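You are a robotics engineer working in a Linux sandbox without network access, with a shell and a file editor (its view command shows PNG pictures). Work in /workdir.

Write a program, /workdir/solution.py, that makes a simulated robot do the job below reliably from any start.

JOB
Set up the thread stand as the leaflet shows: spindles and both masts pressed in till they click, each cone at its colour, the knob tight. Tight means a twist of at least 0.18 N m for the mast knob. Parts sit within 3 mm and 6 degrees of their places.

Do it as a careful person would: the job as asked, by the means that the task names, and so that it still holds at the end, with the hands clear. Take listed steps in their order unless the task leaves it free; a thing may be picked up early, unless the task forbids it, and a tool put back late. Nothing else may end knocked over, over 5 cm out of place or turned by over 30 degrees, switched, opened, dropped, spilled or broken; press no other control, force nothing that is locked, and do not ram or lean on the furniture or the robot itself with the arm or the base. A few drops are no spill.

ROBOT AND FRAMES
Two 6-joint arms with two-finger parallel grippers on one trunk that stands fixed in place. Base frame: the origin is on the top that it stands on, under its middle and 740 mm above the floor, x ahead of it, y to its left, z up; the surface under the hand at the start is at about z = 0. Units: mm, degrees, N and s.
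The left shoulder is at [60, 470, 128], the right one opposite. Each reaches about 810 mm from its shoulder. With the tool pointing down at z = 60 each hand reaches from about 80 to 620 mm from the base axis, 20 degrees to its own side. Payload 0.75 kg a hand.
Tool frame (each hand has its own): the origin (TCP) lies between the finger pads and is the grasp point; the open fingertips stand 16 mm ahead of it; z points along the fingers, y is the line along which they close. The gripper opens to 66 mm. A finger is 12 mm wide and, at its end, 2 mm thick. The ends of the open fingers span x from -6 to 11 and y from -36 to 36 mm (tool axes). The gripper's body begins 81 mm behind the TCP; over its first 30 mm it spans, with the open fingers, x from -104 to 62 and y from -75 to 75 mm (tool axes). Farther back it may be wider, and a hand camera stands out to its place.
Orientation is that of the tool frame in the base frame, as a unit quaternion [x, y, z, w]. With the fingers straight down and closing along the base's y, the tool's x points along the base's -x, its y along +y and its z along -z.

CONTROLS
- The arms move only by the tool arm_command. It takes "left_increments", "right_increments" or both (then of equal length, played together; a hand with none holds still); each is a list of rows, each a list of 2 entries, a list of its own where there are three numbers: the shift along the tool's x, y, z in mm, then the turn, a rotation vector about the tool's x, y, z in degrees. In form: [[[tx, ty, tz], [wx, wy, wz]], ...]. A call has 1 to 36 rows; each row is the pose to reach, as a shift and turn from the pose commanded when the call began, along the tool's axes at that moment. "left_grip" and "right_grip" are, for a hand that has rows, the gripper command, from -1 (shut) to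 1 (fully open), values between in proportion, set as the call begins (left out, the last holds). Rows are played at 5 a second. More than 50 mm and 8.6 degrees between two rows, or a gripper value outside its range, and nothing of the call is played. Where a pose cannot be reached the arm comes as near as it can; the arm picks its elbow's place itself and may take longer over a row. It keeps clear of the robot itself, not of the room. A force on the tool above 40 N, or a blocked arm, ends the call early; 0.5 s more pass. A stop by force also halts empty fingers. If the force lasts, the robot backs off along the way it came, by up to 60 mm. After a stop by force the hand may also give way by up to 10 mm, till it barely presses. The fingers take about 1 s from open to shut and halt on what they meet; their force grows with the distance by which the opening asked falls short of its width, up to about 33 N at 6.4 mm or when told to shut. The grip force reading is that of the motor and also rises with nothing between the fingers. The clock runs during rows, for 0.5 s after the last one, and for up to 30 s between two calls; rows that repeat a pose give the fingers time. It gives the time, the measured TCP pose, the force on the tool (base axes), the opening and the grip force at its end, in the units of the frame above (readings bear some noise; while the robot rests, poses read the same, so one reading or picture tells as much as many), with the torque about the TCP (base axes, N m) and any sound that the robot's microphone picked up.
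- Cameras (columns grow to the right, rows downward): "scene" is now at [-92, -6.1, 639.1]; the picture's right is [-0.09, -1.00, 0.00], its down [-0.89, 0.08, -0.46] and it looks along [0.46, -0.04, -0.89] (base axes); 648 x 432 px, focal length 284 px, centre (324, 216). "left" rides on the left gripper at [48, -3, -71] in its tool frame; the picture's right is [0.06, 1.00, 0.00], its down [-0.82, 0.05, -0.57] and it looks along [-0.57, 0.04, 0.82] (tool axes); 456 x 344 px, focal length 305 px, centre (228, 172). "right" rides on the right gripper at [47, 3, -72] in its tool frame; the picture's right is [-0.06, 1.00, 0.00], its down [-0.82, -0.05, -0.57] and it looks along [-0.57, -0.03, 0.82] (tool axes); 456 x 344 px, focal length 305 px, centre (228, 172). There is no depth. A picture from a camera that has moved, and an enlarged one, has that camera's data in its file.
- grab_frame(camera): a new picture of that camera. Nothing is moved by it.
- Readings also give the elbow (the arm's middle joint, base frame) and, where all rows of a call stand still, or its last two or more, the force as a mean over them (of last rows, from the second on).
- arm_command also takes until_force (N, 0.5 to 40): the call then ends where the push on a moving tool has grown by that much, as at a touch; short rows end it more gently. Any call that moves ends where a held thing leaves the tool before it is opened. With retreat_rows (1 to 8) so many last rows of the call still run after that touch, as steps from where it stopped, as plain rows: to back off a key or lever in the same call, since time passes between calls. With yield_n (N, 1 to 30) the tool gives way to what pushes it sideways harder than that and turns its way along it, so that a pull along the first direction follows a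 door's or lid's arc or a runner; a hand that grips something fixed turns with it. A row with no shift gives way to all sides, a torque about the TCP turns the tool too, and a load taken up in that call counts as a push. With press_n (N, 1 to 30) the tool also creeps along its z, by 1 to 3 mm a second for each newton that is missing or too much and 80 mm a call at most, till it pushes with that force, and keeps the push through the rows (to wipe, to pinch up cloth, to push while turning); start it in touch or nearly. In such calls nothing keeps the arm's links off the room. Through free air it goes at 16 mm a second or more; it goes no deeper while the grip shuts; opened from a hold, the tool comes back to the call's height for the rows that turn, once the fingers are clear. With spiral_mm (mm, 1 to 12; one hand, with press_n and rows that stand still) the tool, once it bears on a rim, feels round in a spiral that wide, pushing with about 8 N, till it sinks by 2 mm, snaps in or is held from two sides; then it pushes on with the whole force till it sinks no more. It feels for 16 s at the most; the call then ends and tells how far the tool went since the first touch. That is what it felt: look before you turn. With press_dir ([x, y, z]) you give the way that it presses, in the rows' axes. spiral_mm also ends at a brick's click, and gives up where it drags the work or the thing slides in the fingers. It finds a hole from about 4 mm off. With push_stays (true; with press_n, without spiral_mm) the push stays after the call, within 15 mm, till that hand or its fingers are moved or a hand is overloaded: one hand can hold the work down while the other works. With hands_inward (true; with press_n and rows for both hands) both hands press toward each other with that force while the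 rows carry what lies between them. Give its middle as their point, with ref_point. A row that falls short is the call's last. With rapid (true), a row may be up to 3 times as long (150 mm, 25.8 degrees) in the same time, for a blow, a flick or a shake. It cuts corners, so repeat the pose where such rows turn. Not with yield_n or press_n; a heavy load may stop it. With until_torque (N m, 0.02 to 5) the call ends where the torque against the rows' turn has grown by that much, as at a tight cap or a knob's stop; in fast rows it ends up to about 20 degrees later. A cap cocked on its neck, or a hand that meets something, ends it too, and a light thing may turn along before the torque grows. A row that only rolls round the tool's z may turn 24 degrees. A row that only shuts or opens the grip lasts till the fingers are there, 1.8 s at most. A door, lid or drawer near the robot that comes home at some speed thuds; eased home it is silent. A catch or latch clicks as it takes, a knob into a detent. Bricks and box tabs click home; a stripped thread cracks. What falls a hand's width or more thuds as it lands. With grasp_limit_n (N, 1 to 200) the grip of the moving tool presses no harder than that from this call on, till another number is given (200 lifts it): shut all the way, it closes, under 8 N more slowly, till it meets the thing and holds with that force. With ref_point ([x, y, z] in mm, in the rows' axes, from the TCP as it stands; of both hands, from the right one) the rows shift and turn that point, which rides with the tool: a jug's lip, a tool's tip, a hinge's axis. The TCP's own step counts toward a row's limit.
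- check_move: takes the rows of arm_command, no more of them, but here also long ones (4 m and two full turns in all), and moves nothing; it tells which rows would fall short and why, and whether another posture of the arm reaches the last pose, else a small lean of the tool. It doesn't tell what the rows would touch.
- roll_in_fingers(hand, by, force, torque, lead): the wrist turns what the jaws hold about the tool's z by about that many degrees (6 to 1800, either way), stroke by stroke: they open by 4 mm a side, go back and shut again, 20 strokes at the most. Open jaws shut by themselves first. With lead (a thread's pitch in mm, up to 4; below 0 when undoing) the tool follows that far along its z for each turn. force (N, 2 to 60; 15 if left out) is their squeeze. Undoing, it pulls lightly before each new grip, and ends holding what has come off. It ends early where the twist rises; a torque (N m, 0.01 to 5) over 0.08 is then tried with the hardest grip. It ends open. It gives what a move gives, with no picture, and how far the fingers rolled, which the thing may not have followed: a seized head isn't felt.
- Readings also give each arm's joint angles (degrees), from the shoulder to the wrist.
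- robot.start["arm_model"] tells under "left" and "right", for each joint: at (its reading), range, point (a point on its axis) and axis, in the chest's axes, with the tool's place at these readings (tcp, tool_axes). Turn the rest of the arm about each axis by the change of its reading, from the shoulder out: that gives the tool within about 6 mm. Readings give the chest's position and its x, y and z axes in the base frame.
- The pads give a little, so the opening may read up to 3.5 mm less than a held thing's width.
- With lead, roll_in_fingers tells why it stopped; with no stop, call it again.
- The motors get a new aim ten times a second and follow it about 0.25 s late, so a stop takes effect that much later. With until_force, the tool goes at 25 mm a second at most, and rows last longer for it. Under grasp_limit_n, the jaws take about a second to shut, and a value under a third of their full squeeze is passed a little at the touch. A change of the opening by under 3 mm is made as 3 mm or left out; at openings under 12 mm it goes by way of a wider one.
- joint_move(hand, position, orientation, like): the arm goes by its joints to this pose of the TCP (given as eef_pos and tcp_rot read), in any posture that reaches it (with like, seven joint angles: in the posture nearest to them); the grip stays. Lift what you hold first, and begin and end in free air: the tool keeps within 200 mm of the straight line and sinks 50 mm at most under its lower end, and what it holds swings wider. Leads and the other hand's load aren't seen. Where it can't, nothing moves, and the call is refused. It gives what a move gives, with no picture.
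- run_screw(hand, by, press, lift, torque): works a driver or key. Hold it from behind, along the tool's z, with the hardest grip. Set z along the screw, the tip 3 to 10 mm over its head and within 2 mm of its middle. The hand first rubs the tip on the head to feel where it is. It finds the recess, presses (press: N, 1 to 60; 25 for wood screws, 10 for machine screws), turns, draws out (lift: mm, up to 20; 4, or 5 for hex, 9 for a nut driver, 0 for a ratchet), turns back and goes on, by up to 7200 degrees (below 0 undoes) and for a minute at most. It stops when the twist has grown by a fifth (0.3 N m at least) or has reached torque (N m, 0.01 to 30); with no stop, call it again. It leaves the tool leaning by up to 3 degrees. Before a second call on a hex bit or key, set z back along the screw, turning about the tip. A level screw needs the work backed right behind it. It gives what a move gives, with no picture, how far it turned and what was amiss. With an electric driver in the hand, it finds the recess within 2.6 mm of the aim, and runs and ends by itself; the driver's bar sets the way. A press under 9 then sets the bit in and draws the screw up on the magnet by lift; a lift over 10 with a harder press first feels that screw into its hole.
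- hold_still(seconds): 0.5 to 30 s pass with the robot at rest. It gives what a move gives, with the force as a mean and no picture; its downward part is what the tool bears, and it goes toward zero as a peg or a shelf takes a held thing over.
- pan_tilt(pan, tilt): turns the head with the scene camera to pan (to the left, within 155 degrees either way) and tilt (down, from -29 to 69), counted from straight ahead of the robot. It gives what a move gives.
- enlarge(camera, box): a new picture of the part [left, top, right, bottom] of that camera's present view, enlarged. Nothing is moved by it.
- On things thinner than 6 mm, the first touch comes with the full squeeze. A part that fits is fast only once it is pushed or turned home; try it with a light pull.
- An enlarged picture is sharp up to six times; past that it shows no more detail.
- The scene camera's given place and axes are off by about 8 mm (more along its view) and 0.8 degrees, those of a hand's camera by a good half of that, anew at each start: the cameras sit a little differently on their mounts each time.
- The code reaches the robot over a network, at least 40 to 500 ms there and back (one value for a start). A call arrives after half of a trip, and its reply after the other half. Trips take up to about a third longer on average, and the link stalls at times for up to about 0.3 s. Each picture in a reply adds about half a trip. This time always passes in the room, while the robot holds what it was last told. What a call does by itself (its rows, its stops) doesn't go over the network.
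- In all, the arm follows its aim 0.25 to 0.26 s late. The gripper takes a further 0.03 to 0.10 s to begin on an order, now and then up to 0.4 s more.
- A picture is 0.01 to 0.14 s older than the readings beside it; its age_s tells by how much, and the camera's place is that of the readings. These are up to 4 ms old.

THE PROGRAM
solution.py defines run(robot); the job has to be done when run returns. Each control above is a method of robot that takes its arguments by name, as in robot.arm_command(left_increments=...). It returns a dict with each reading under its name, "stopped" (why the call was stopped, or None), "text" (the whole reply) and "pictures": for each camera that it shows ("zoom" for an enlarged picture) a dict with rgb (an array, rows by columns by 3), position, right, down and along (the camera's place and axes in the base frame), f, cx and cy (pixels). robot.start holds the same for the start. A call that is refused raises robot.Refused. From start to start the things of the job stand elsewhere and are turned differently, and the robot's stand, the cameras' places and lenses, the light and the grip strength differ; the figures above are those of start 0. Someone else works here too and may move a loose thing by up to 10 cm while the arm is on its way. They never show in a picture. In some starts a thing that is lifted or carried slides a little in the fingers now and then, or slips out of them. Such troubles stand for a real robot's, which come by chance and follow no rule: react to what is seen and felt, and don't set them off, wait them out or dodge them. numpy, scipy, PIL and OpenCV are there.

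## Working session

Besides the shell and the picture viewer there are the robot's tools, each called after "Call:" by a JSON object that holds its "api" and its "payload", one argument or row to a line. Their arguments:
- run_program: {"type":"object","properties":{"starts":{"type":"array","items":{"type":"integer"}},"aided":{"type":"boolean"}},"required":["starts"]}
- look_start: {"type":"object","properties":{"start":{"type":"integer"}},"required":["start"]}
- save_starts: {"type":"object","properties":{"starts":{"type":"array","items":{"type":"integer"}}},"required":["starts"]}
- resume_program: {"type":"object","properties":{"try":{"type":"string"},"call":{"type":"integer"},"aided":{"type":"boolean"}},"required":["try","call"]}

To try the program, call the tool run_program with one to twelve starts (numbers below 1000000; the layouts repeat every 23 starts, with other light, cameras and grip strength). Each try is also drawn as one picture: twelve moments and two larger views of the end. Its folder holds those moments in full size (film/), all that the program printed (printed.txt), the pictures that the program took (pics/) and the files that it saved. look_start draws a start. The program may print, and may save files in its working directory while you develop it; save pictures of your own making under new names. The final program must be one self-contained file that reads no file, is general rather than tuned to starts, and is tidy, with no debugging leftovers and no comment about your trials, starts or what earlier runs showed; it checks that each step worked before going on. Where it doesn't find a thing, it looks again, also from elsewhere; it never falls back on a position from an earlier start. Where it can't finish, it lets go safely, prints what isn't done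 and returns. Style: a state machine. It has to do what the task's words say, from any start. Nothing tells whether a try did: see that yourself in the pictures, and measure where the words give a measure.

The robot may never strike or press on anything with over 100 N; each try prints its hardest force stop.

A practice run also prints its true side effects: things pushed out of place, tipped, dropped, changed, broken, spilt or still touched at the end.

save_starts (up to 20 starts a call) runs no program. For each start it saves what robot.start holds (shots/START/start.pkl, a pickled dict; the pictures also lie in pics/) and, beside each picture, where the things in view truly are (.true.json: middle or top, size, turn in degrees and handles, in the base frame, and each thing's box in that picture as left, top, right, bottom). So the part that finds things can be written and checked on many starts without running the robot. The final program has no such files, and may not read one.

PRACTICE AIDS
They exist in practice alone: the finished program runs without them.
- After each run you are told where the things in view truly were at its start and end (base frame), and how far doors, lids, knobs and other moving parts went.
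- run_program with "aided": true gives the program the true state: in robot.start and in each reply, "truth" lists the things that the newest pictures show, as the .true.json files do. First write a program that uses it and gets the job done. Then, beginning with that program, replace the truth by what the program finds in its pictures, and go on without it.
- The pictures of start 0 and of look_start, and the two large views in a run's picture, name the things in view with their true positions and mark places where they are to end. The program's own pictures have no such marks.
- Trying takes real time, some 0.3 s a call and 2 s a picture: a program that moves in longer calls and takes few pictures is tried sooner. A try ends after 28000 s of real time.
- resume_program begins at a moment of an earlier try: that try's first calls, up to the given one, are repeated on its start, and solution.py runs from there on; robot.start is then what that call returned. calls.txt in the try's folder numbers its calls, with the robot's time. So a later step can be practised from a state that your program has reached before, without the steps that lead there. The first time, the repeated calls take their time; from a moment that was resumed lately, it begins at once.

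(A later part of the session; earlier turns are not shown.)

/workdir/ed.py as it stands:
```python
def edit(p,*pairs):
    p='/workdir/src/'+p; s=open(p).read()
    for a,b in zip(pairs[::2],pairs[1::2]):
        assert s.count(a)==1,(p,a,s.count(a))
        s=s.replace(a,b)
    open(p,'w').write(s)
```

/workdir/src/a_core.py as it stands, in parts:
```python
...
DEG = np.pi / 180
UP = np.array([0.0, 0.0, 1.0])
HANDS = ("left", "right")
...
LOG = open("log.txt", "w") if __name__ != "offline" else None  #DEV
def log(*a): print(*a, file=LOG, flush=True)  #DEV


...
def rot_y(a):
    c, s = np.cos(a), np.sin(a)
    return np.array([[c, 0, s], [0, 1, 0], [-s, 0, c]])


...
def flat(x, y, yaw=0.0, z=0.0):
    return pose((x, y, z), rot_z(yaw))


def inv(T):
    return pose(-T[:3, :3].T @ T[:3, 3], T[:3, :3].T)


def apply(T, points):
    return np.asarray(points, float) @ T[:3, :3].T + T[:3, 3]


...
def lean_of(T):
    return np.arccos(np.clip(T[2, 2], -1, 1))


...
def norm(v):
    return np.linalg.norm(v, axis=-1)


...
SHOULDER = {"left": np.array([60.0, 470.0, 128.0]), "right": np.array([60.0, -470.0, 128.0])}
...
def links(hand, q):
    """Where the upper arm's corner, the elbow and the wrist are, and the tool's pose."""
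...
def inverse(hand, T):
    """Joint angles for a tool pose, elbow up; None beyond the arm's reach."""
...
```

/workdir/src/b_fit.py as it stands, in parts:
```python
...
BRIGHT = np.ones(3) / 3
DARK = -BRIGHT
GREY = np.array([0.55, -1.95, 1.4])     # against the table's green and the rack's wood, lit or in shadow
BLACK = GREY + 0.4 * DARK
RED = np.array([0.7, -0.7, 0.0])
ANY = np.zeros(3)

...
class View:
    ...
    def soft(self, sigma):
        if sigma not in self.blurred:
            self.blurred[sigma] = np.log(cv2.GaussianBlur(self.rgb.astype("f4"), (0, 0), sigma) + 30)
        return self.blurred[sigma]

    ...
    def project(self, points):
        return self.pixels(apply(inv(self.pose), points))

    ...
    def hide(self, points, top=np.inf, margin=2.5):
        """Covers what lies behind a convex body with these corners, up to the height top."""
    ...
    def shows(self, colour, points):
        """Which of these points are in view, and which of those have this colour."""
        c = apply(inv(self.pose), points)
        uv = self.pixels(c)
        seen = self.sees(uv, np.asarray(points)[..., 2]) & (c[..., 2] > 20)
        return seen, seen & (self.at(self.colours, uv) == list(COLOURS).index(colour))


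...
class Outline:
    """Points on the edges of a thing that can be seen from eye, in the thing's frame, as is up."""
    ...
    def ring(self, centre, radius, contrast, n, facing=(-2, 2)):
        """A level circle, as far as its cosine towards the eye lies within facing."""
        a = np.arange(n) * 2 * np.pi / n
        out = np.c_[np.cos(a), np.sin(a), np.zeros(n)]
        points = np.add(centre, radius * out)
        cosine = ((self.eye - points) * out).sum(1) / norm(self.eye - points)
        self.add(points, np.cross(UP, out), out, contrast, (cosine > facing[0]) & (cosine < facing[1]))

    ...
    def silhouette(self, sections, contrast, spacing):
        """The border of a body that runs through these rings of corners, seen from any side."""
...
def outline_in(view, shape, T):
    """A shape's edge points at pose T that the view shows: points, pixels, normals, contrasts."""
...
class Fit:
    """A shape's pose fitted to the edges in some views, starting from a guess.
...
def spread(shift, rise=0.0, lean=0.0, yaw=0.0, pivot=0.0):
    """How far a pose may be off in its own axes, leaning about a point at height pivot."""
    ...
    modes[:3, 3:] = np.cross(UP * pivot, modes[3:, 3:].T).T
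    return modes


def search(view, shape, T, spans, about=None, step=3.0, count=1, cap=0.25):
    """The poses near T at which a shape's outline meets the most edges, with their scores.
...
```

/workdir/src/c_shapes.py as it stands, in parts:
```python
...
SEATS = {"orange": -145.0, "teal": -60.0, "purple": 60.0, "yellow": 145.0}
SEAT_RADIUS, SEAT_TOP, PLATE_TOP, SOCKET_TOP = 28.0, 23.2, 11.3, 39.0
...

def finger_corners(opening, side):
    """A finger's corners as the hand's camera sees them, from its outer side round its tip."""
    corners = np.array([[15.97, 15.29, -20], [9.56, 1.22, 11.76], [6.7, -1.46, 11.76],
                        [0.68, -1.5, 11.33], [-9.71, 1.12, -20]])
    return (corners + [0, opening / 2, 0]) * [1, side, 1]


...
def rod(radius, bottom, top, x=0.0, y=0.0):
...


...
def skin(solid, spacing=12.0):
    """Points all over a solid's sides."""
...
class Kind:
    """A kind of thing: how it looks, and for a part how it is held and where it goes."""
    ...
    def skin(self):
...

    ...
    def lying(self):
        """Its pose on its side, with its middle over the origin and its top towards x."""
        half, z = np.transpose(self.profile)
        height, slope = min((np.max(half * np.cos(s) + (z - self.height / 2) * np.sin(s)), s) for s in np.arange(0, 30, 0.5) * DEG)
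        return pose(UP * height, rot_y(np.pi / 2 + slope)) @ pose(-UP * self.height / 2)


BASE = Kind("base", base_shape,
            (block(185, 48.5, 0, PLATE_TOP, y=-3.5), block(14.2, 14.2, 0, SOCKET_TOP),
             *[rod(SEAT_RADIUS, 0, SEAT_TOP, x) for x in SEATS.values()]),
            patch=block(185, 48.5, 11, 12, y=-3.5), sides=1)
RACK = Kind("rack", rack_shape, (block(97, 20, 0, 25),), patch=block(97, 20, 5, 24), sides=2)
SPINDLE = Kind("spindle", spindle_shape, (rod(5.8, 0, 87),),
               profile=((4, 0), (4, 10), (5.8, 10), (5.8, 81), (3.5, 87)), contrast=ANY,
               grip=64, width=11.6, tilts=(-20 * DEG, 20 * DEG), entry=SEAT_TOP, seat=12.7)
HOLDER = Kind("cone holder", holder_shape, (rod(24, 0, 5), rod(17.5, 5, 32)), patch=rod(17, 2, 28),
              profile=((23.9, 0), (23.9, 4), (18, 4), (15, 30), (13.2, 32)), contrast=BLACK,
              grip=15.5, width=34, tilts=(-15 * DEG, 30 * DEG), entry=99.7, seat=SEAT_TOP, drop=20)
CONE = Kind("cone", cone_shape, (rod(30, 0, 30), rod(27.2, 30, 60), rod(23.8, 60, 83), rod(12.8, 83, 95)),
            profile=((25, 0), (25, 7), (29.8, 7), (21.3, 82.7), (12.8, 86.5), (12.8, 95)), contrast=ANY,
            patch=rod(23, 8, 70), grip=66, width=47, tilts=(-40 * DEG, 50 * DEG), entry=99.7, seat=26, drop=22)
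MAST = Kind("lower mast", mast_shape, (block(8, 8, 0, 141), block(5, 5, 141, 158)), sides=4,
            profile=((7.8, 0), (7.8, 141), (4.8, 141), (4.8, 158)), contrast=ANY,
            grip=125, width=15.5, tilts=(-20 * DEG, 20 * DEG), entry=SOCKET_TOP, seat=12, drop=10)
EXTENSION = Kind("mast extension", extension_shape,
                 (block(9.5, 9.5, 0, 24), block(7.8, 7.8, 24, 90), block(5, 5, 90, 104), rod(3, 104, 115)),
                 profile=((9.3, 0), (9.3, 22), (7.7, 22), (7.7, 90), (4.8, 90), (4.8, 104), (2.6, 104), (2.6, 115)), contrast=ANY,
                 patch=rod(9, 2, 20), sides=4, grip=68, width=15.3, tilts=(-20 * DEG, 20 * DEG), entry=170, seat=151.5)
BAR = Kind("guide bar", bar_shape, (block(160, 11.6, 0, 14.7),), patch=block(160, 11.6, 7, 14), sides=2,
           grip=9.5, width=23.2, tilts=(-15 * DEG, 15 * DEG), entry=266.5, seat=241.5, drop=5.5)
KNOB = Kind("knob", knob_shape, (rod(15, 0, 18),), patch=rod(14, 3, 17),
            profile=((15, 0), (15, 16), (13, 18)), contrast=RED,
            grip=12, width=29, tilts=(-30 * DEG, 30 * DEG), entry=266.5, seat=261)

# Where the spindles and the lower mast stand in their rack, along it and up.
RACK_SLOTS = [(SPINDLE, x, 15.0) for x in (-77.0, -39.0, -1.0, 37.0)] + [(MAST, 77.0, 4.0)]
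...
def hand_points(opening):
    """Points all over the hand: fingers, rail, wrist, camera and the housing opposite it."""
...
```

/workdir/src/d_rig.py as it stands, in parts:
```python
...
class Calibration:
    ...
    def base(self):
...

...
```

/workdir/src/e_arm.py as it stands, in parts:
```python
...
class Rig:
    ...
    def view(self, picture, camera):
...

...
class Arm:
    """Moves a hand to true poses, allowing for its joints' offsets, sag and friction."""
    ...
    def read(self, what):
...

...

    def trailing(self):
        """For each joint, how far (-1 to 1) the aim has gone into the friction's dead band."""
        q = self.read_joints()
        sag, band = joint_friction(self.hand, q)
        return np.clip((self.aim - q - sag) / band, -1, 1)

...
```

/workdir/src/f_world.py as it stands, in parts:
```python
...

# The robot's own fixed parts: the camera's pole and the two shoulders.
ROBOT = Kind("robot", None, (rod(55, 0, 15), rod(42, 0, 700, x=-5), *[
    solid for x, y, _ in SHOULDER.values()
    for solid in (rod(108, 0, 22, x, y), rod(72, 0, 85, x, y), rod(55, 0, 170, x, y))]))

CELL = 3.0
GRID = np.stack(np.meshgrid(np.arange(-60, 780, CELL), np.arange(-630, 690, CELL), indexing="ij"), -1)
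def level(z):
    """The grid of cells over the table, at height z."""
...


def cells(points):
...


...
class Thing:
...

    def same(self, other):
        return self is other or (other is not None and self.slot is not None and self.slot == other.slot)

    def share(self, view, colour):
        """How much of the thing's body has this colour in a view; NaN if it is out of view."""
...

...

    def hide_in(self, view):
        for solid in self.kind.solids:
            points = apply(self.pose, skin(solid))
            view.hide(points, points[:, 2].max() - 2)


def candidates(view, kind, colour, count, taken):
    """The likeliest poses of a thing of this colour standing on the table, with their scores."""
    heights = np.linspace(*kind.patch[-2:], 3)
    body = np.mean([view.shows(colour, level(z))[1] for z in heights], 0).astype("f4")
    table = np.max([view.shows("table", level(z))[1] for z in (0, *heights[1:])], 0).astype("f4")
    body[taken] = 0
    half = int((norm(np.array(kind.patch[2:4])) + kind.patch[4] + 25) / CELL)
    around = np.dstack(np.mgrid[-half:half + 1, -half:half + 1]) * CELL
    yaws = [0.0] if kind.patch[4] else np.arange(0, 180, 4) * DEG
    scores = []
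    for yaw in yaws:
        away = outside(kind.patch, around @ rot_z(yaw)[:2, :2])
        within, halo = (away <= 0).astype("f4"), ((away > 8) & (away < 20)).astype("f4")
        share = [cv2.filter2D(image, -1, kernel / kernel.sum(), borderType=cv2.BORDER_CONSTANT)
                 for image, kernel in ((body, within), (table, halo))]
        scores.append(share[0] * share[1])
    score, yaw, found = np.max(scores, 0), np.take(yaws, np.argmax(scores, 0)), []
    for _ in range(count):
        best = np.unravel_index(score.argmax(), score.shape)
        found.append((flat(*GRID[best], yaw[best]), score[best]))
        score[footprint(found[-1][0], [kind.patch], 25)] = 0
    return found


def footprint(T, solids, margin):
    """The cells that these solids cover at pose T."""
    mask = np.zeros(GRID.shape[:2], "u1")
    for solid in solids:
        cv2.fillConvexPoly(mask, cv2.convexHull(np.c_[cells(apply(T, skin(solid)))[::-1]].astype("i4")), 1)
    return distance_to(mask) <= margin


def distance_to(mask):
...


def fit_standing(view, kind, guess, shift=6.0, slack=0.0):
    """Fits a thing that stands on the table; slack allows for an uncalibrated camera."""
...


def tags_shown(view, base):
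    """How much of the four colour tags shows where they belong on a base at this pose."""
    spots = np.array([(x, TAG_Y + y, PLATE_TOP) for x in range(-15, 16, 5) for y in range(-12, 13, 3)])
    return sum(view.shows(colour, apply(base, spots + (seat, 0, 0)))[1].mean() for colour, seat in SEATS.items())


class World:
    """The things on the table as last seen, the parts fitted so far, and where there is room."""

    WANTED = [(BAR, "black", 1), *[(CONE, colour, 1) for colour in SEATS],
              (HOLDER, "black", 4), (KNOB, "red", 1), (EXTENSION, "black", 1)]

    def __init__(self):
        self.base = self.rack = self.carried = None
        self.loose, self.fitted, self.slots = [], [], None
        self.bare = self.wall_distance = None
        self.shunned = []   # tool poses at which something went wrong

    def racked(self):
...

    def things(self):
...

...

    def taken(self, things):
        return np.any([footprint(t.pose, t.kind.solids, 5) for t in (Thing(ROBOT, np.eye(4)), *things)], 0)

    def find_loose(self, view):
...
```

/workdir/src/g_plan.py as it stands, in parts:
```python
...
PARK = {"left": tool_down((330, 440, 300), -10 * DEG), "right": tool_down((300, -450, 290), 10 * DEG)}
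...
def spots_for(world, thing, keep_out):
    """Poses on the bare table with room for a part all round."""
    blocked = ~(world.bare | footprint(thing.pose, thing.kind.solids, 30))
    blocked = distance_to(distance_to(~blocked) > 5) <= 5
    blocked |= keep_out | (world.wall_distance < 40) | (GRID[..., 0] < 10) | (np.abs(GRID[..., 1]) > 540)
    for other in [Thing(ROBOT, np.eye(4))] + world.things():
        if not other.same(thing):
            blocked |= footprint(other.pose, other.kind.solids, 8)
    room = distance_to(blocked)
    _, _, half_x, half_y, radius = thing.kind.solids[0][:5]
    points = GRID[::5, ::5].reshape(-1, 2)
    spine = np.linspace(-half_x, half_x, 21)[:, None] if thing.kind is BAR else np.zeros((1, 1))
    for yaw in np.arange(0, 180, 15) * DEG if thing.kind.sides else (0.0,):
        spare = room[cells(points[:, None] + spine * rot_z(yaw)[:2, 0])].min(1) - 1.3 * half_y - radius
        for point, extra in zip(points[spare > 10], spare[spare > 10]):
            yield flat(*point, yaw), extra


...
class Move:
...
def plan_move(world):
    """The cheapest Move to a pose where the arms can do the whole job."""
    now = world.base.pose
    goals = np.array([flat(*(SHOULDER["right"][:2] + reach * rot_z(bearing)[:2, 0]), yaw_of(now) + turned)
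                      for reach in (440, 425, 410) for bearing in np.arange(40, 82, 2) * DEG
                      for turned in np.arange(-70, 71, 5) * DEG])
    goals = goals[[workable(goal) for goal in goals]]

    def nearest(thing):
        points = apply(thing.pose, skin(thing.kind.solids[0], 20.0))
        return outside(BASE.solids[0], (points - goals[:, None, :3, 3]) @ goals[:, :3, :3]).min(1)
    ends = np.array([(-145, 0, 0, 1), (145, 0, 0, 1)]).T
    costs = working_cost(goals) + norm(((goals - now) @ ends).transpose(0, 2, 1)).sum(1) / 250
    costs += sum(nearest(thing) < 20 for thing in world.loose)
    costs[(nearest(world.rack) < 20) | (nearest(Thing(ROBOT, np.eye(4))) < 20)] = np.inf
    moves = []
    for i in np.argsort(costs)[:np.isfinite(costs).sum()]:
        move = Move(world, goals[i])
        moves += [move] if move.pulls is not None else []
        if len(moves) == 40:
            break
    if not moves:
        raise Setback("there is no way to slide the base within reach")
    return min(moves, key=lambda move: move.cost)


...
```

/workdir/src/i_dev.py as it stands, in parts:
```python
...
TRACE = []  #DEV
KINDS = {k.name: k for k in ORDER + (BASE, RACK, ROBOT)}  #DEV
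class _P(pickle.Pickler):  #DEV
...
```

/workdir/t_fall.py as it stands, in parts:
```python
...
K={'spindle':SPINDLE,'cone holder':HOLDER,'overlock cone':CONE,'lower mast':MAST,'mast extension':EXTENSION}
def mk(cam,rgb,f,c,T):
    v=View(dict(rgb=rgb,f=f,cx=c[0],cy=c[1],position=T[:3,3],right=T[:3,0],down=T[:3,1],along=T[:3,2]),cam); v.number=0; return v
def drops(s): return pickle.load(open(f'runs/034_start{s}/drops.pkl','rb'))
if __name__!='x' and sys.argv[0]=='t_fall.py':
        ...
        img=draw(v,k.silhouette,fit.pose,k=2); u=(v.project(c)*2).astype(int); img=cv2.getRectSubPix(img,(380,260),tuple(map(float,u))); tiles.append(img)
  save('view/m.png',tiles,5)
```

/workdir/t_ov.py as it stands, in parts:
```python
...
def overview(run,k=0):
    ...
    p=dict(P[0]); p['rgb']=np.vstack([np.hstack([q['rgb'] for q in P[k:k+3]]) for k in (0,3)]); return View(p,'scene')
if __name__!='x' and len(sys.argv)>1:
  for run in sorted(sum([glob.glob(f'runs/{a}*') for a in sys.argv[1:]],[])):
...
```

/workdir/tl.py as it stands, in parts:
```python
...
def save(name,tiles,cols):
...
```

```bash
cd /workdir && cp -r src src_bak9 && python3 - <<'EOF'
from ed import edit
edit('b_fit.py','''RED = np.array([0.7, -0.7, 0.0])
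''','''SHINY = GREY + 0.7 * BRIGHT
RED = np.array([0.7, -0.7, 0.0])
''')
edit('c_shapes.py','profile=((4, 0), (4, 10), (5.8, 10), (5.8, 81), (3.5, 87)), contrast=ANY','profile=((3.6, 0), (3.6, 10), (5.8, 10), (5.8, 81), (3.5, 87)), contrast=SHINY',
'((25, 0), (25, 7), (29.8, 7), (21.3, 82.7), (12.8, 86.5)','((23, 0), (23, 7), (29.5, 7), (21.3, 82), (12.8, 85.5)',
'''def finger_corners(''','''def upturned_knob_shape(o):
    KNOB.silhouette(o)
    o.ring((0, 0, 0), 3, DARK, 32)


def finger_corners(''',
'''        return pose(UP * height, rot_y(np.pi / 2 + slope)) @ pose(-UP * self.height / 2)
''','''        return pose(UP * height, rot_y(np.pi / 2 + slope)) @ pose(-UP * self.height / 2)

    @functools.cached_property
    def rests(self):
        """The poses in which it can come to rest at the origin, each with its shape there."""
        def headings(period, size):
            return [flat(0, 0, yaw) for yaw in np.linspace(0, period, int(period * size / 14) + 1, endpoint=False)]
        rests = [(T, self.shape) for T in headings(2 * np.pi / (self.sides or np.inf), max(2 * self.solids[0][2], 30))]
        if self.profile:
            rests += [(T @ self.lying, self.silhouette) for T in headings(2 * np.pi, max(self.height, 48))]
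        return rests + [(UPTURNED, upturned_knob_shape)] * (self is KNOB)
''',
'''# Where the spindles and the lower mast stand''','''UPTURNED = pose(UP * KNOB.height, rot_y(np.pi))

# Where the spindles and the lower mast stand''')
edit('f_world.py','''def tags_shown(view, base):''','''def fit_resting(views, kind, shape, guess, slack=1.0):
    """Fits a part that stands or lies at about guess, with less quality where much of it is hidden."""
    if is_upright(guess):
        loose = spread(4, slack, 0.3 * slack * DEG, 0.2 * bool(kind.sides), kind.height / 2)
    else:
        loose = spread((slack, 4), 4, (5 * DEG, slack * DEG), 0, kind.height / 2)
    fit = Fit(views, shape, guess, loose, reaches=(6, 4, 3, 2, 2))
    whole = Outline(apply(inv(fit.pose), views[0].pose[:3, 3]), fit.pose[2, :3])
    shape(whole)
    shown = max(len(outline_in(view, shape, fit.pose)[0]) for view in views)
    fit.quality *= min(1, shown / (0.75 * len(np.vstack(whole.rows))))
    fit.shape = shape
    return fit


def rummage(view, kind, centre, span, rests, count):
    """Fits of a part that rests somewhere within span of a point, from its likeliest poses there."""
    trials = [(score, T, shape) for rest, shape in rests
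              for T, score in search(view, shape, pose(centre) @ rest, (span, span, 0, 0, 0, 0), pose(centre))]
    trials.sort(key=lambda trial: -trial[0])
    best = trials[:count] + [trial for trial in trials[count:] if trial[2] == kind.shape][:1]
    return [fit_resting([view], kind, shape, T) for score, T, shape in best if score > 0.12]


def is_upright(T):
    return lean_of(T) < 20 * DEG


def tags_shown(view, base):''',
'''    def taken(self, things):''','''    def missing(self):
        """The parts whose whereabouts are not known."""
        known = [(t.kind, t.colour) for t in (*self.racked(), *self.loose, *self.fitted, self.carried) if t]
        return [Thing(kind, None, colour) for kind, colour, count in self.WANTED if known.count((kind, colour)) < count]

    def hunt(self, view, thing):
        """The likeliest fits of a missing part anywhere in a view in which all known things are hidden."""
        kind, on_base = thing.kind, footprint(self.base.pose, BASE.solids[:1], 0)
        top = (distance_to(distance_to(self.bare) > 60) > 60) & (self.wall_distance > 0)
        fits = []
        for z, area in ((0, top), (SEAT_TOP, on_base)):
            seen, odd = view.shows(thing.colour or "table", level(z + 8))
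            odd = (odd if thing.colour and kind is not EXTENSION else seen & ~odd) & area
            for i, j in itertools.product(*[range(0, n, 20) for n in area.shape]):
                tile, centre = np.s_[i:i + 20, j:j + 20], np.r_[GRID[i, j] + 10 * CELL, z]
                if odd[tile].sum() > 6:
                    fits += rummage(view, kind, centre, 33, kind.rests, 3)
                elif thing.colour is None and (seen & area)[tile].any():
                    fits += rummage(view, kind, centre, 33, [rest for rest in kind.rests if rest[1] == kind.shape], 1)
        chosen = []
        for fit in sorted(fits, key=lambda fit: -fit.quality):
            found = Thing(kind, fit.pose, thing.colour)
            if (fit.quality > 0.4 and top[cells(found.middle())] and (not thing.colour or found.share(view, thing.colour) > 0.4)
                    and all(norm(found.middle() - other.middle()) > 40 for other in chosen)):
                chosen.append(found)
                log("   hunt", found, "%.2f" % fit.quality, found.middle().round(), "lean %.0f" % (lean_of(fit.pose) / DEG))  #DEV
        return chosen

    def taken(self, things):''',
'''    def same(self, other):''','''    def middle(self):
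        return apply(self.pose, UP * self.kind.height / 2)

    def same(self, other):''',
'''(HOLDER, "black", 4), (KNOB, "red", 1), (EXTENSION, "black", 1)]''','''(HOLDER, "black", 4), (KNOB, "red", 1), (EXTENSION, "black", 1), (SPINDLE, None, 4), (MAST, None, 1)]''')
edit('e_arm.py','''    def trailing(self):''','''    def hide_in(self, view):
        corner, elbow, wrist, T = links(self.hand, inverse(self.hand, self.pose()))
        joints = [SHOULDER[self.hand], corner, elbow, wrist]
        for ends in zip(joints, joints[1:]):
            view.hide(np.vstack([end + skin(rod(45, -40, 40)) for end in ends]))
        view.hide(apply(T, hand_points(66)), margin=12)

    def trailing(self):''')
EOF
cat > t_hunt.py <<'EOF'
from t_fall import *
from t_fall2 import best
import io
def scene(s):
    d=drops(s); v=mk(*d['overview']); w=World(); w.bare,w.wall_distance=d['bare'],d['wall']
    w.base,w.rack,w.slots=Thing(BASE,d['base'],'white'),Thing(RACK,d['rack'],'wood'),[]
    o=np.array({0:(-3,1,0),9:(1,1,0),13:(7,5,0)}[s]); T=[]
    for t in d['truth']:
        c=np.array(t['centre'])+o
        if t['name']=='thread guide bar': T.append(Thing(BAR,fit_standing(v,BAR,flat(*c[:2],t['yaw']*DEG)).pose,'black'))
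        if t['name'] not in K: continue
        k=K[t['name']]
        P=best(v,k,c)[0].pose if t['tilt'] else fit_standing(v,k,flat(*c[:2],t['yaw']*DEG,c[2]-k.height/2)).pose
        th=Thing(k,P,None if k in(SPINDLE,MAST) else 'black')
        if k is CONE: th.colour=max(SEATS,key=lambda col:th.share(v,col))
        T.append(th)
    g,sc=candidates(v,KNOB,'red',1,w.taken([w.base]))[0]; T.append(Thing(KNOB,fit_standing(v,KNOB,g).pose,'red'))
    return d,w,T
class A:
    def __init__(s,h): s.hand=h
    def pose(s): return PARK[s.hand]
    hide_in=Arm.hide_in
if sys.argv[0]=='t_hunt.py':
  for s in map(int,sys.argv[1:]):
    d,w,T=scene(s)
    for th in T:
        if is_upright(th.pose) and th.kind in (CONE,HOLDER) : continue
        v=mk(*d['overview']); w.loose=[t for t in T if t is not th]
        for t in w.things()+[Thing(ROBOT,np.eye(4))]: t.hide_in(v)
        for h in HANDS: A(h).hide_in(v)
        off.LOG=io.StringIO(); t0=time.time(); r=w.hunt(v,Thing(th.kind,None,th.colour))
        print(s,th,th.middle().round(),'lean %.0f'%(lean_of(th.pose)/DEG),'%.0fs'%(time.time()-t0),'OK' if r and norm((r[0].middle()-th.middle())[:2])<20 else 'MISS',len(r),' |'.join(l.split(str(th))[1] for l in off.LOG.getvalue().split('\n')[:3] if l),flush=True)
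    img=v.rgb.copy(); img[v.cover>0]//=np.array([1,1,2],'u1'); cv2.imwrite(f'view/c{s}.png',img[...,::-1])
EOF
(timeout 560 python3 t_hunt.py 0 > h0.txt 2>&1; timeout 200 python3 t_hunt.py 9 > h9.txt 2>&1) & timeout 560 python3 t_hunt.py 13; wait; cat h0.txt h9.txt
```

```text
13 orange cone [458. 290.  26.] lean 96 0s MISS 0 
13 cone holder [ 580. -553.   19.] lean 109 9s MISS 1  0.54 [ 242. -317.   19.] lean 109
13 cone holder [ 334. -272.   19.] lean 110 11s OK 2  0.67 [ 334. -272.   18.] lean 109 | 0.54 [ 242. -317.   19.] lean 109
13 guide bar [214.  16.   7.] lean 0 33s MISS 0 
13 spindle [ 558. -234.    6.] lean 91 35s MISS 6  0.50 [ 457. -490.   44.] lean 0 | 0.47 [ -49. -374.    6.] lean 90 | 0.42 [-58. 362.   6.] lean 90
13 spindle [103. -14.  44.] lean 0 35s MISS 6  0.50 [ 457. -490.   44.] lean 0 | 0.47 [ -49. -374.    6.] lean 90 | 0.42 [-58. 362.   6.] lean 90
13 spindle [ 311. -139.   55.] lean 0 35s MISS 6  0.50 [ 457. -490.   44.] lean 0 | 0.47 [ -49. -374.    6.] lean 90 | 0.42 [-58. 362.   6.] lean 90
13 spindle [ 462. -496.   44.] lean 0 35s OK 6  0.67 [ 464. -497.   44.] lean 0 | 0.47 [ -49. -374.    6.] lean 90 | 0.42 [-58. 362.   6.] lean 90
13 lower mast [ 422. -540.    8.] lean 90 79s OK 23  0.98 [ 422. -540.    8.] lean 90 | 0.57 [ 716. -545.    8.] lean 90 | 0.55 [ 276. -550.    8.] lean 90
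13 mast extension [ 311. -328.    9.] lean 91 152s OK 3  0.82 [ 311. -328.    9.] lean 91 | 0.48 [-57. 253.   8.] lean 91 | 0.43 [-63. 595.   9.] lean 92
13 knob [ 288. -502.    9.] lean 0 2s OK 1  1.00 [ 290. -506.    4.] lean 180
Still running in the background as job /tmp/bash_jobs.1000/9d22b9e0bf30 (pid 8249).
```

View /workdir/view/c13.png

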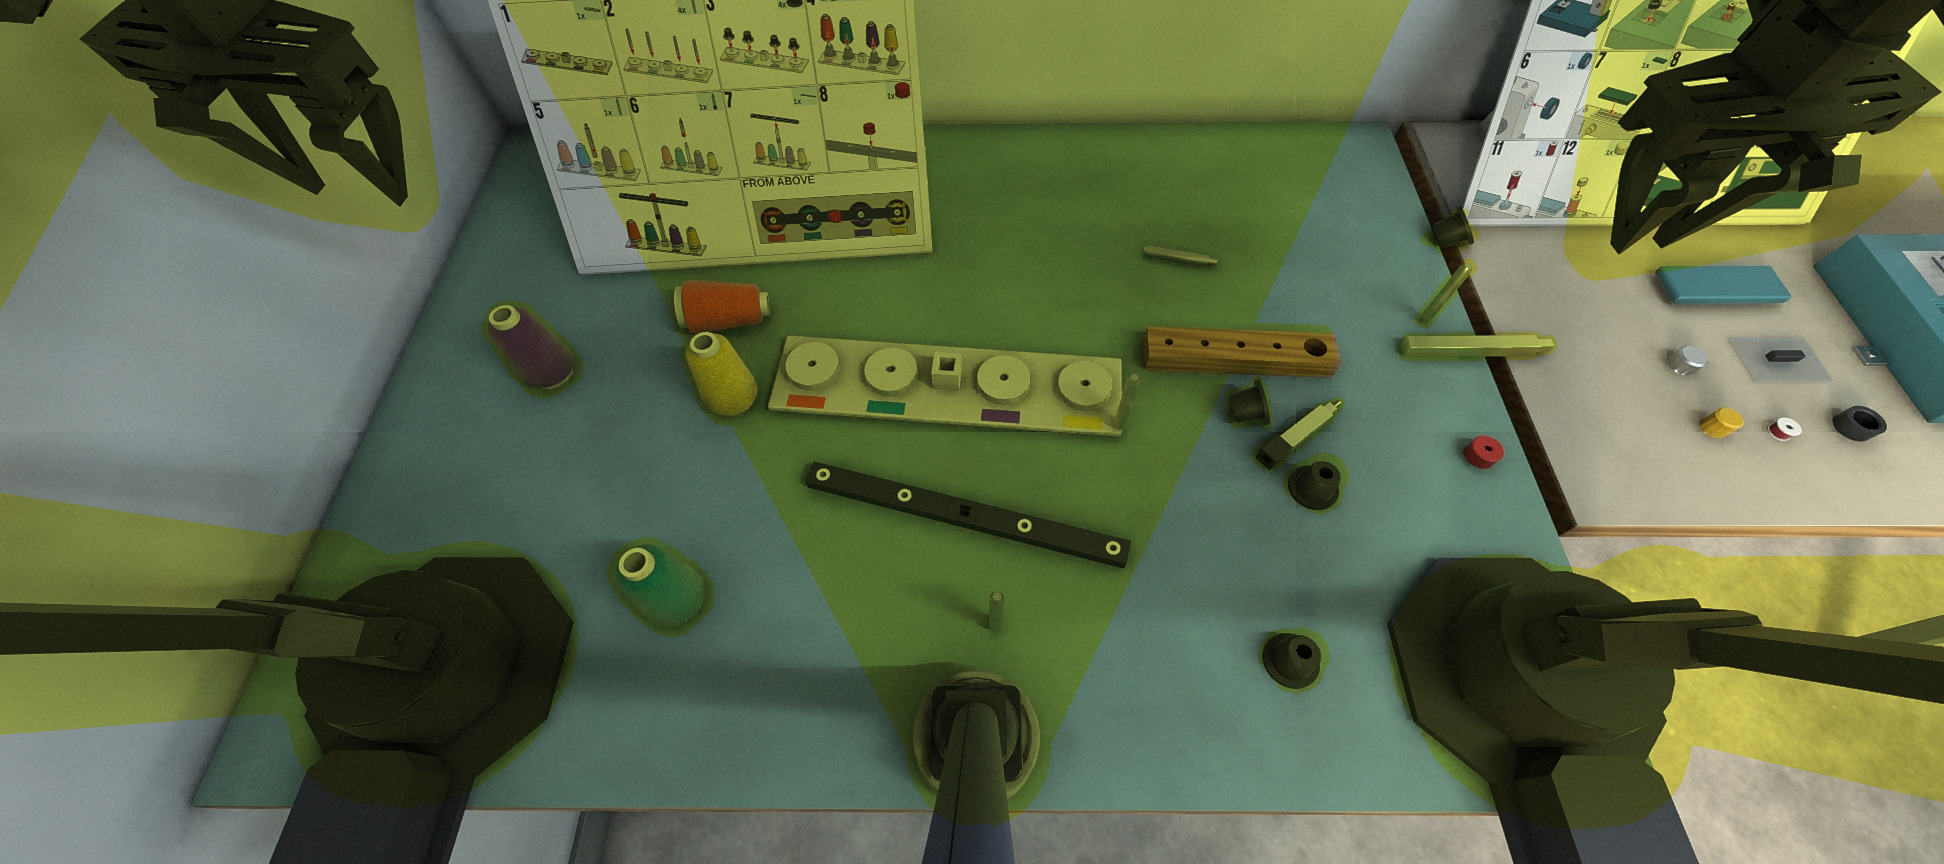

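```bash
cd /workdir && cat h0.txt h9.txt
```

```text
0 guide bar [169.  41.   7.] lean 0 36s MISS 0 
0 spindle [ 243. -149.   55.] lean 0 29s MISS 10  0.47 [ 752. -512.    6.] lean 90 | 0.45 [264. 169.  29.] lean 90 | 0.45 [230. 333.  44.] lean 0
0 spindle [ 547. -377.   44.] lean 0 30s MISS 10  0.47 [ 752. -512.    6.] lean 90 | 0.45 [264. 169.  29.] lean 90 | 0.45 [230. 333.  44.] lean 0
0 spindle [ 549. -316.    5.] lean 91 28s MISS 10  0.47 [ 752. -512.    6.] lean 90 | 0.45 [264. 169.  29.] lean 90 | 0.45 [230. 333.  44.] lean 0
0 spindle [ 239. -279.    6.] lean 90 29s OK 11  0.90 [ 238. -279.    6.] lean 90 | 0.47 [ 752. -512.    6.] lean 90 | 0.45 [264. 169.  29.] lean 90
0 lower mast [ 240. -495.    7.] lean 90 68s MISS 18  0.64 [ 738. -513.    8.] lean 90 | 0.59 [ 732. -632.    8.] lean 90 | 0.57 [ 244. -596.    8.] lean 90
0 mast extension [ 185. -299.   58.] lean 0 182s OK 5  0.64 [ 184. -298.   57.] lean 0 | 0.60 [ 226. -274.    9.] lean 91 | 0.58 [ 731. -632.    8.] lean 91
0 knob [ 163. -373.    9.] lean 0 1s OK 1  0.90 [ 163. -373.    9.] lean 0
9 cone holder [ 266. -257.   19.] lean 110 9s MISS 0 
9 teal cone [149. 135.  26.] lean 96 4s OK 2  0.51 [147. 128.  25.] lean 96 | 0.43 [186. 150.  25.] lean 96
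9 cone holder [60. 46. 18.] lean 109 8s MISS 0 
9 yellow cone [239. 255.  26.] lean 96 6s OK 1  0.81 [239. 255.  25.] lean 96
9 guide bar [198.   1.   7.] lean 0 23s MISS 0 
9 spindle [ 143. -149.   44.] lean 0 20s MISS 7  0.44 [ 434. -593.    6.] lean 90 | 0.42 [443. 366.  44.] lean 0 | 0.42 [237. 276.  43.] lean 0
9 spindle [307. -87.  44.] lean 0 21s MISS 7  0.44 [ 434. -593.    6.] lean 90 | 0.42 [443. 366.  44.] lean 0 | 0.42 [237. 276.  43.] lean 0
9 spindle [ 479. -197.   44.] lean 0 19s MISS 7  0.44 [ 434. -593.    6.] lean 90 | 0.42 [443. 366.  44.] lean 0 | 0.42 [237. 276.  43.] lean 0
9 spindle [ 434. -544.   44.] lean 0 20s OK 7  0.67 [ 435. -544.   44.] lean 0 | 0.42 [443. 366.  44.] lean 0 | 0.42 [237. 276.  43.] lean 0
```

```bash
cd /workdir && pkill -f t_hunt.py; python3 - <<'EOF'
from ed import edit
import re
edit('f_world.py','''# The robot's own fixed parts: the camera's pole and the two shoulders.
ROBOT = Kind("robot", None, (rod(55, 0, 15), rod(42, 0, 700, x=-5), *[
    solid for x, y, _ in SHOULDER.values()
    for solid in (rod(108, 0, 22, x, y), rod(72, 0, 85, x, y), rod(55, 0, 170, x, y))]))

''','',
'''def candidates(view,''','''# The robot's own fixed parts: what its arms and the camera's pole stand on, and that pole.
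MOUNTS = Thing(Kind("mounts", None, (rod(55, 0, 15), rod(42, 0, 60, x=-5), *[
    solid for x, y, _ in SHOULDER.values()
    for solid in (rod(108, 0, 22, x, y), rod(72, 0, 85, x, y), rod(55, 0, 170, x, y))])), np.eye(4))
POLE = Thing(Kind("pole", None, (rod(42, 60, 700, x=-5),)), np.eye(4))


def candidates(view,''',
'for t in (Thing(ROBOT, np.eye(4)), *things)], 0)','for t in (MOUNTS, *things)], 0)',
'for t in (Thing(ROBOT, np.eye(4)), *things)\n','for t in (MOUNTS, POLE, *things)\n',
'''        top = (distance_to(distance_to(self.bare) > 60) > 60) & (self.wall_distance > 0)
''','''        top = hull_of(np.argwhere(distance_to(~self.bare) > 10)) & (self.wall_distance > 10)
''',
'''    mask = np.zeros(GRID.shape[:2], "u1")
    for solid in solids:
        cv2.fillConvexPoly(mask, cv2.convexHull(np.c_[cells(apply(T, skin(solid)))[::-1]].astype("i4")), 1)
    return distance_to(mask) <= margin
''','''    return distance_to(np.any([hull_of(np.c_[cells(apply(T, skin(solid)))]) for solid in solids], 0)) <= margin


def hull_of(indices):
    return cv2.fillConvexPoly(np.zeros(GRID.shape[:2], "u1"), cv2.convexHull(indices[:, ::-1].astype("i4")), 1) > 0
''',
'''fit.quality > 0.4 and top[cells(found.middle())] and''','''fit.quality > 0.4 and distance_to(top)[cells(found.middle())] < 30 and''')
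edit('g_plan.py','[Thing(ROBOT, np.eye(4))] + world.things()','[MOUNTS] + world.things()','nearest(Thing(ROBOT, np.eye(4)))','nearest(MOUNTS)')
edit('i_dev.py','(BASE, RACK, ROBOT)','(BASE, RACK)')
s=open('t_hunt.py').read().replace('Thing(ROBOT,np.eye(4))','MOUNTS');open('t_hunt.py','w').write(s)
EOF
(timeout 280 python3 t_hunt.py 0 > h0.txt 2>&1; timeout 250 python3 t_hunt.py 9 > h9.txt 2>&1) & timeout 500 python3 t_hunt.py 13; wait; cat h0.txt h9.txt
```

```text
13 orange cone [458. 290.  26.] lean 96 7s OK 1  0.78 [459. 290.  25.] lean 96
13 cone holder [ 580. -553.   19.] lean 109 9s MISS 4  0.54 [ 242. -317.   19.] lean 109 | 0.47 [ 580. -554.   19.] lean 109 | 0.45 [ 147. -421.   19.] lean 109
13 cone holder [ 334. -272.   19.] lean 110 8s OK 4  0.67 [ 334. -272.   18.] lean 109 | 0.54 [ 242. -317.   19.] lean 109 | 0.45 [ 147. -421.   19.] lean 109
13 guide bar [214.  16.   7.] lean 0 34s OK 3  0.99 [215.  17.   7.] lean 0 | 0.56 [193. -65.   7.] lean 0 | 0.56 [236.  99.   7.] lean 0
13 spindle [ 558. -234.    6.] lean 91 26s MISS 27  0.73 [ 302. -136.   67.] lean 0 | 0.69 [103. -14.  44.] lean 0 | 0.60 [478. 326.  43.] lean 0
13 spindle [103. -14.  44.] lean 0 23s OK 26  0.87 [103. -14.  44.] lean 0 | 0.73 [ 302. -136.   67.] lean 0 | 0.60 [478. 326.  43.] lean 0
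13 spindle [ 311. -139.   55.] lean 0 22s OK 26  0.73 [ 302. -136.   67.] lean 0 | 0.69 [103. -14.  44.] lean 0 | 0.60 [478. 326.  43.] lean 0
13 spindle [ 462. -496.   44.] lean 0 23s MISS 27  0.73 [ 302. -136.   67.] lean 0 | 0.69 [103. -14.  44.] lean 0 | 0.67 [ 464. -497.   44.] lean 0
13 lower mast [ 422. -540.    8.] lean 90 66s OK 15  0.98 [ 422. -540.    8.] lean 90 | 0.60 [390. 102.  31.] lean 90 | 0.58 [385.  38.  31.] lean 90
13 mast extension [ 311. -328.    9.] lean 91 193s OK 7  0.82 [ 311. -328.    9.] lean 91 | 0.56 [178. -79.   9.] lean 91 | 0.56 [214.  56.   9.] lean 92
13 knob [ 288. -502.    9.] lean 0 1s OK 1  1.00 [ 290. -506.    4.] lean 180
0 guide bar [169.  41.   7.] lean 0 51s OK 3  0.99 [169.  41.   7.] lean 0 | 0.56 [177. 126.   7.] lean 0 | 0.56 [162. -43.   7.] lean 0
0 spindle [ 243. -149.   55.] lean 0 29s OK 20  0.65 [ 250. -152.   43.] lean 0 | 0.61 [317.  -2.  29.] lean 90 | 0.55 [479. 156.  43.] lean 0
0 spindle [ 547. -377.   44.] lean 0 33s OK 21  0.69 [ 548. -377.   44.] lean 0 | 0.61 [317.  -2.  29.] lean 90 | 0.56 [ 236. -146.   67.] lean 0
0 spindle [ 549. -316.    5.] lean 91 32s MISS 22  0.61 [317.  -2.  29.] lean 90 | 0.56 [ 236. -146.   67.] lean 0 | 0.55 [479. 156.  43.] lean 0
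0 spindle [ 239. -279.    6.] lean 90 33s OK 22  0.90 [ 238. -279.    6.] lean 90 | 0.61 [317.  -2.  29.] lean 90 | 0.56 [ 236. -146.   67.] lean 0
0 lower mast [ 240. -495.    7.] lean 90 85s MISS 15  0.70 [478. 267.   8.] lean 90 | 0.60 [ 738. -513.    8.] lean 90 | 0.58 [ 727. -573.    8.] lean 90
9 cone holder [ 266. -257.   19.] lean 110 9s OK 1  0.89 [ 265. -256.   19.] lean 109
9 teal cone [149. 135.  26.] lean 96 6s OK 1  0.83 [150. 135.  25.] lean 96
9 cone holder [60. 46. 18.] lean 109 11s OK 1  0.74 [59. 45. 19.] lean 109
9 yellow cone [239. 255.  26.] lean 96 10s OK 1  0.82 [239. 255.  25.] lean 96
9 guide bar [198.   1.   7.] lean 0 27s OK 3  0.97 [198.   1.   7.] lean 0 | 0.59 [200.  86.   7.] lean 0 | 0.55 [196. -84.   7.] lean 0
9 spindle [ 143. -149.   44.] lean 0 19s OK 30  0.83 [ 144. -149.   44.] lean 0 | 0.72 [ 455. -189.   67.] lean 0 | 0.65 [291. -83.  67.] lean 0
9 spindle [307. -87.  44.] lean 0 20s MISS 30  0.72 [ 455. -189.   67.] lean 0 | 0.71 [307. -87.  44.] lean 0 | 0.67 [ 144. -149.   44.] lean 0
9 spindle [ 479. -197.   44.] lean 0 18s OK 31  0.81 [ 479. -197.   44.] lean 0 | 0.67 [ 144. -149.   44.] lean 0 | 0.65 [291. -83.  67.] lean 0
9 spindle [ 434. -544.   44.] lean 0 16s MISS 31  0.72 [ 455. -189.   67.] lean 0 | 0.67 [ 435. -544.   44.] lean 0 | 0.67 [ 144. -149.   44.] lean 0
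9 lower mast [ 425. -240.    8.] lean 90 45s OK 22  0.98 [ 425. -240.    8.] lean 90 | 0.74 [422. -39.  31.] lean 90 | 0.73 [510. -78.  31.] lean 90
```

```bash
cd /workdir && cat > t_chg.py <<'EOF'
from t_hunt import *
from t_ov import overview
tiles=[];crops=[]
for s in (0,9,13):
    d=drops(s); v=mk(*d['overview']); r=overview(f'034_start{s}')
    diff=v.soft(1.5)-r.soft(1.5)
    g=norm(np.dstack([norm(cv2.Sobel(diff,-1,*a))/8 for a in ((1,0),(0,1))]))
    print(np.percentile(g,[50,80,90,95]).round(4), 4*np.median(g))
    tiles.append(cv2.resize((np.clip(g/np.median(g)/4,0,1)*120+(g>4*np.median(g))*135).astype('u1')[130:830,350:1650],None,fx=.72,fy=.72,interpolation=cv2.INTER_AREA)[...,None].repeat(3,2))
    for t in d['truth']:
        if t['name'] in('spindle','lower mast') and t['tilt']:
            crops.append(cv2.resize(cv2.getRectSubPix(v.rgb,(156,100),tuple(map(float,v.project(t['centre'])))),None,fx=2,fy=2,interpolation=cv2.INTER_CUBIC))
c=np.vstack([np.hstack(crops[:3]),np.hstack(crops[3:6]),np.zeros((104,936,3),'u1')])
save('view/m.png',tiles+[c],2)
EOF
python3 - <<'EOF'
s=open('/workdir/t_ov.py').read().replace("if __name__!='x' and len(sys.argv)>1:","if sys.argv[0]=='t_ov.py':");open('/workdir/t_ov.py','w').write(s)
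EOF
python3 t_chg.py
```

```text
[0.   0.01 0.02 0.05] 0.019454248
[0.01 0.02 0.03 0.07] 0.030477751
[0.01 0.01 0.03 0.08] 0.026260953
```

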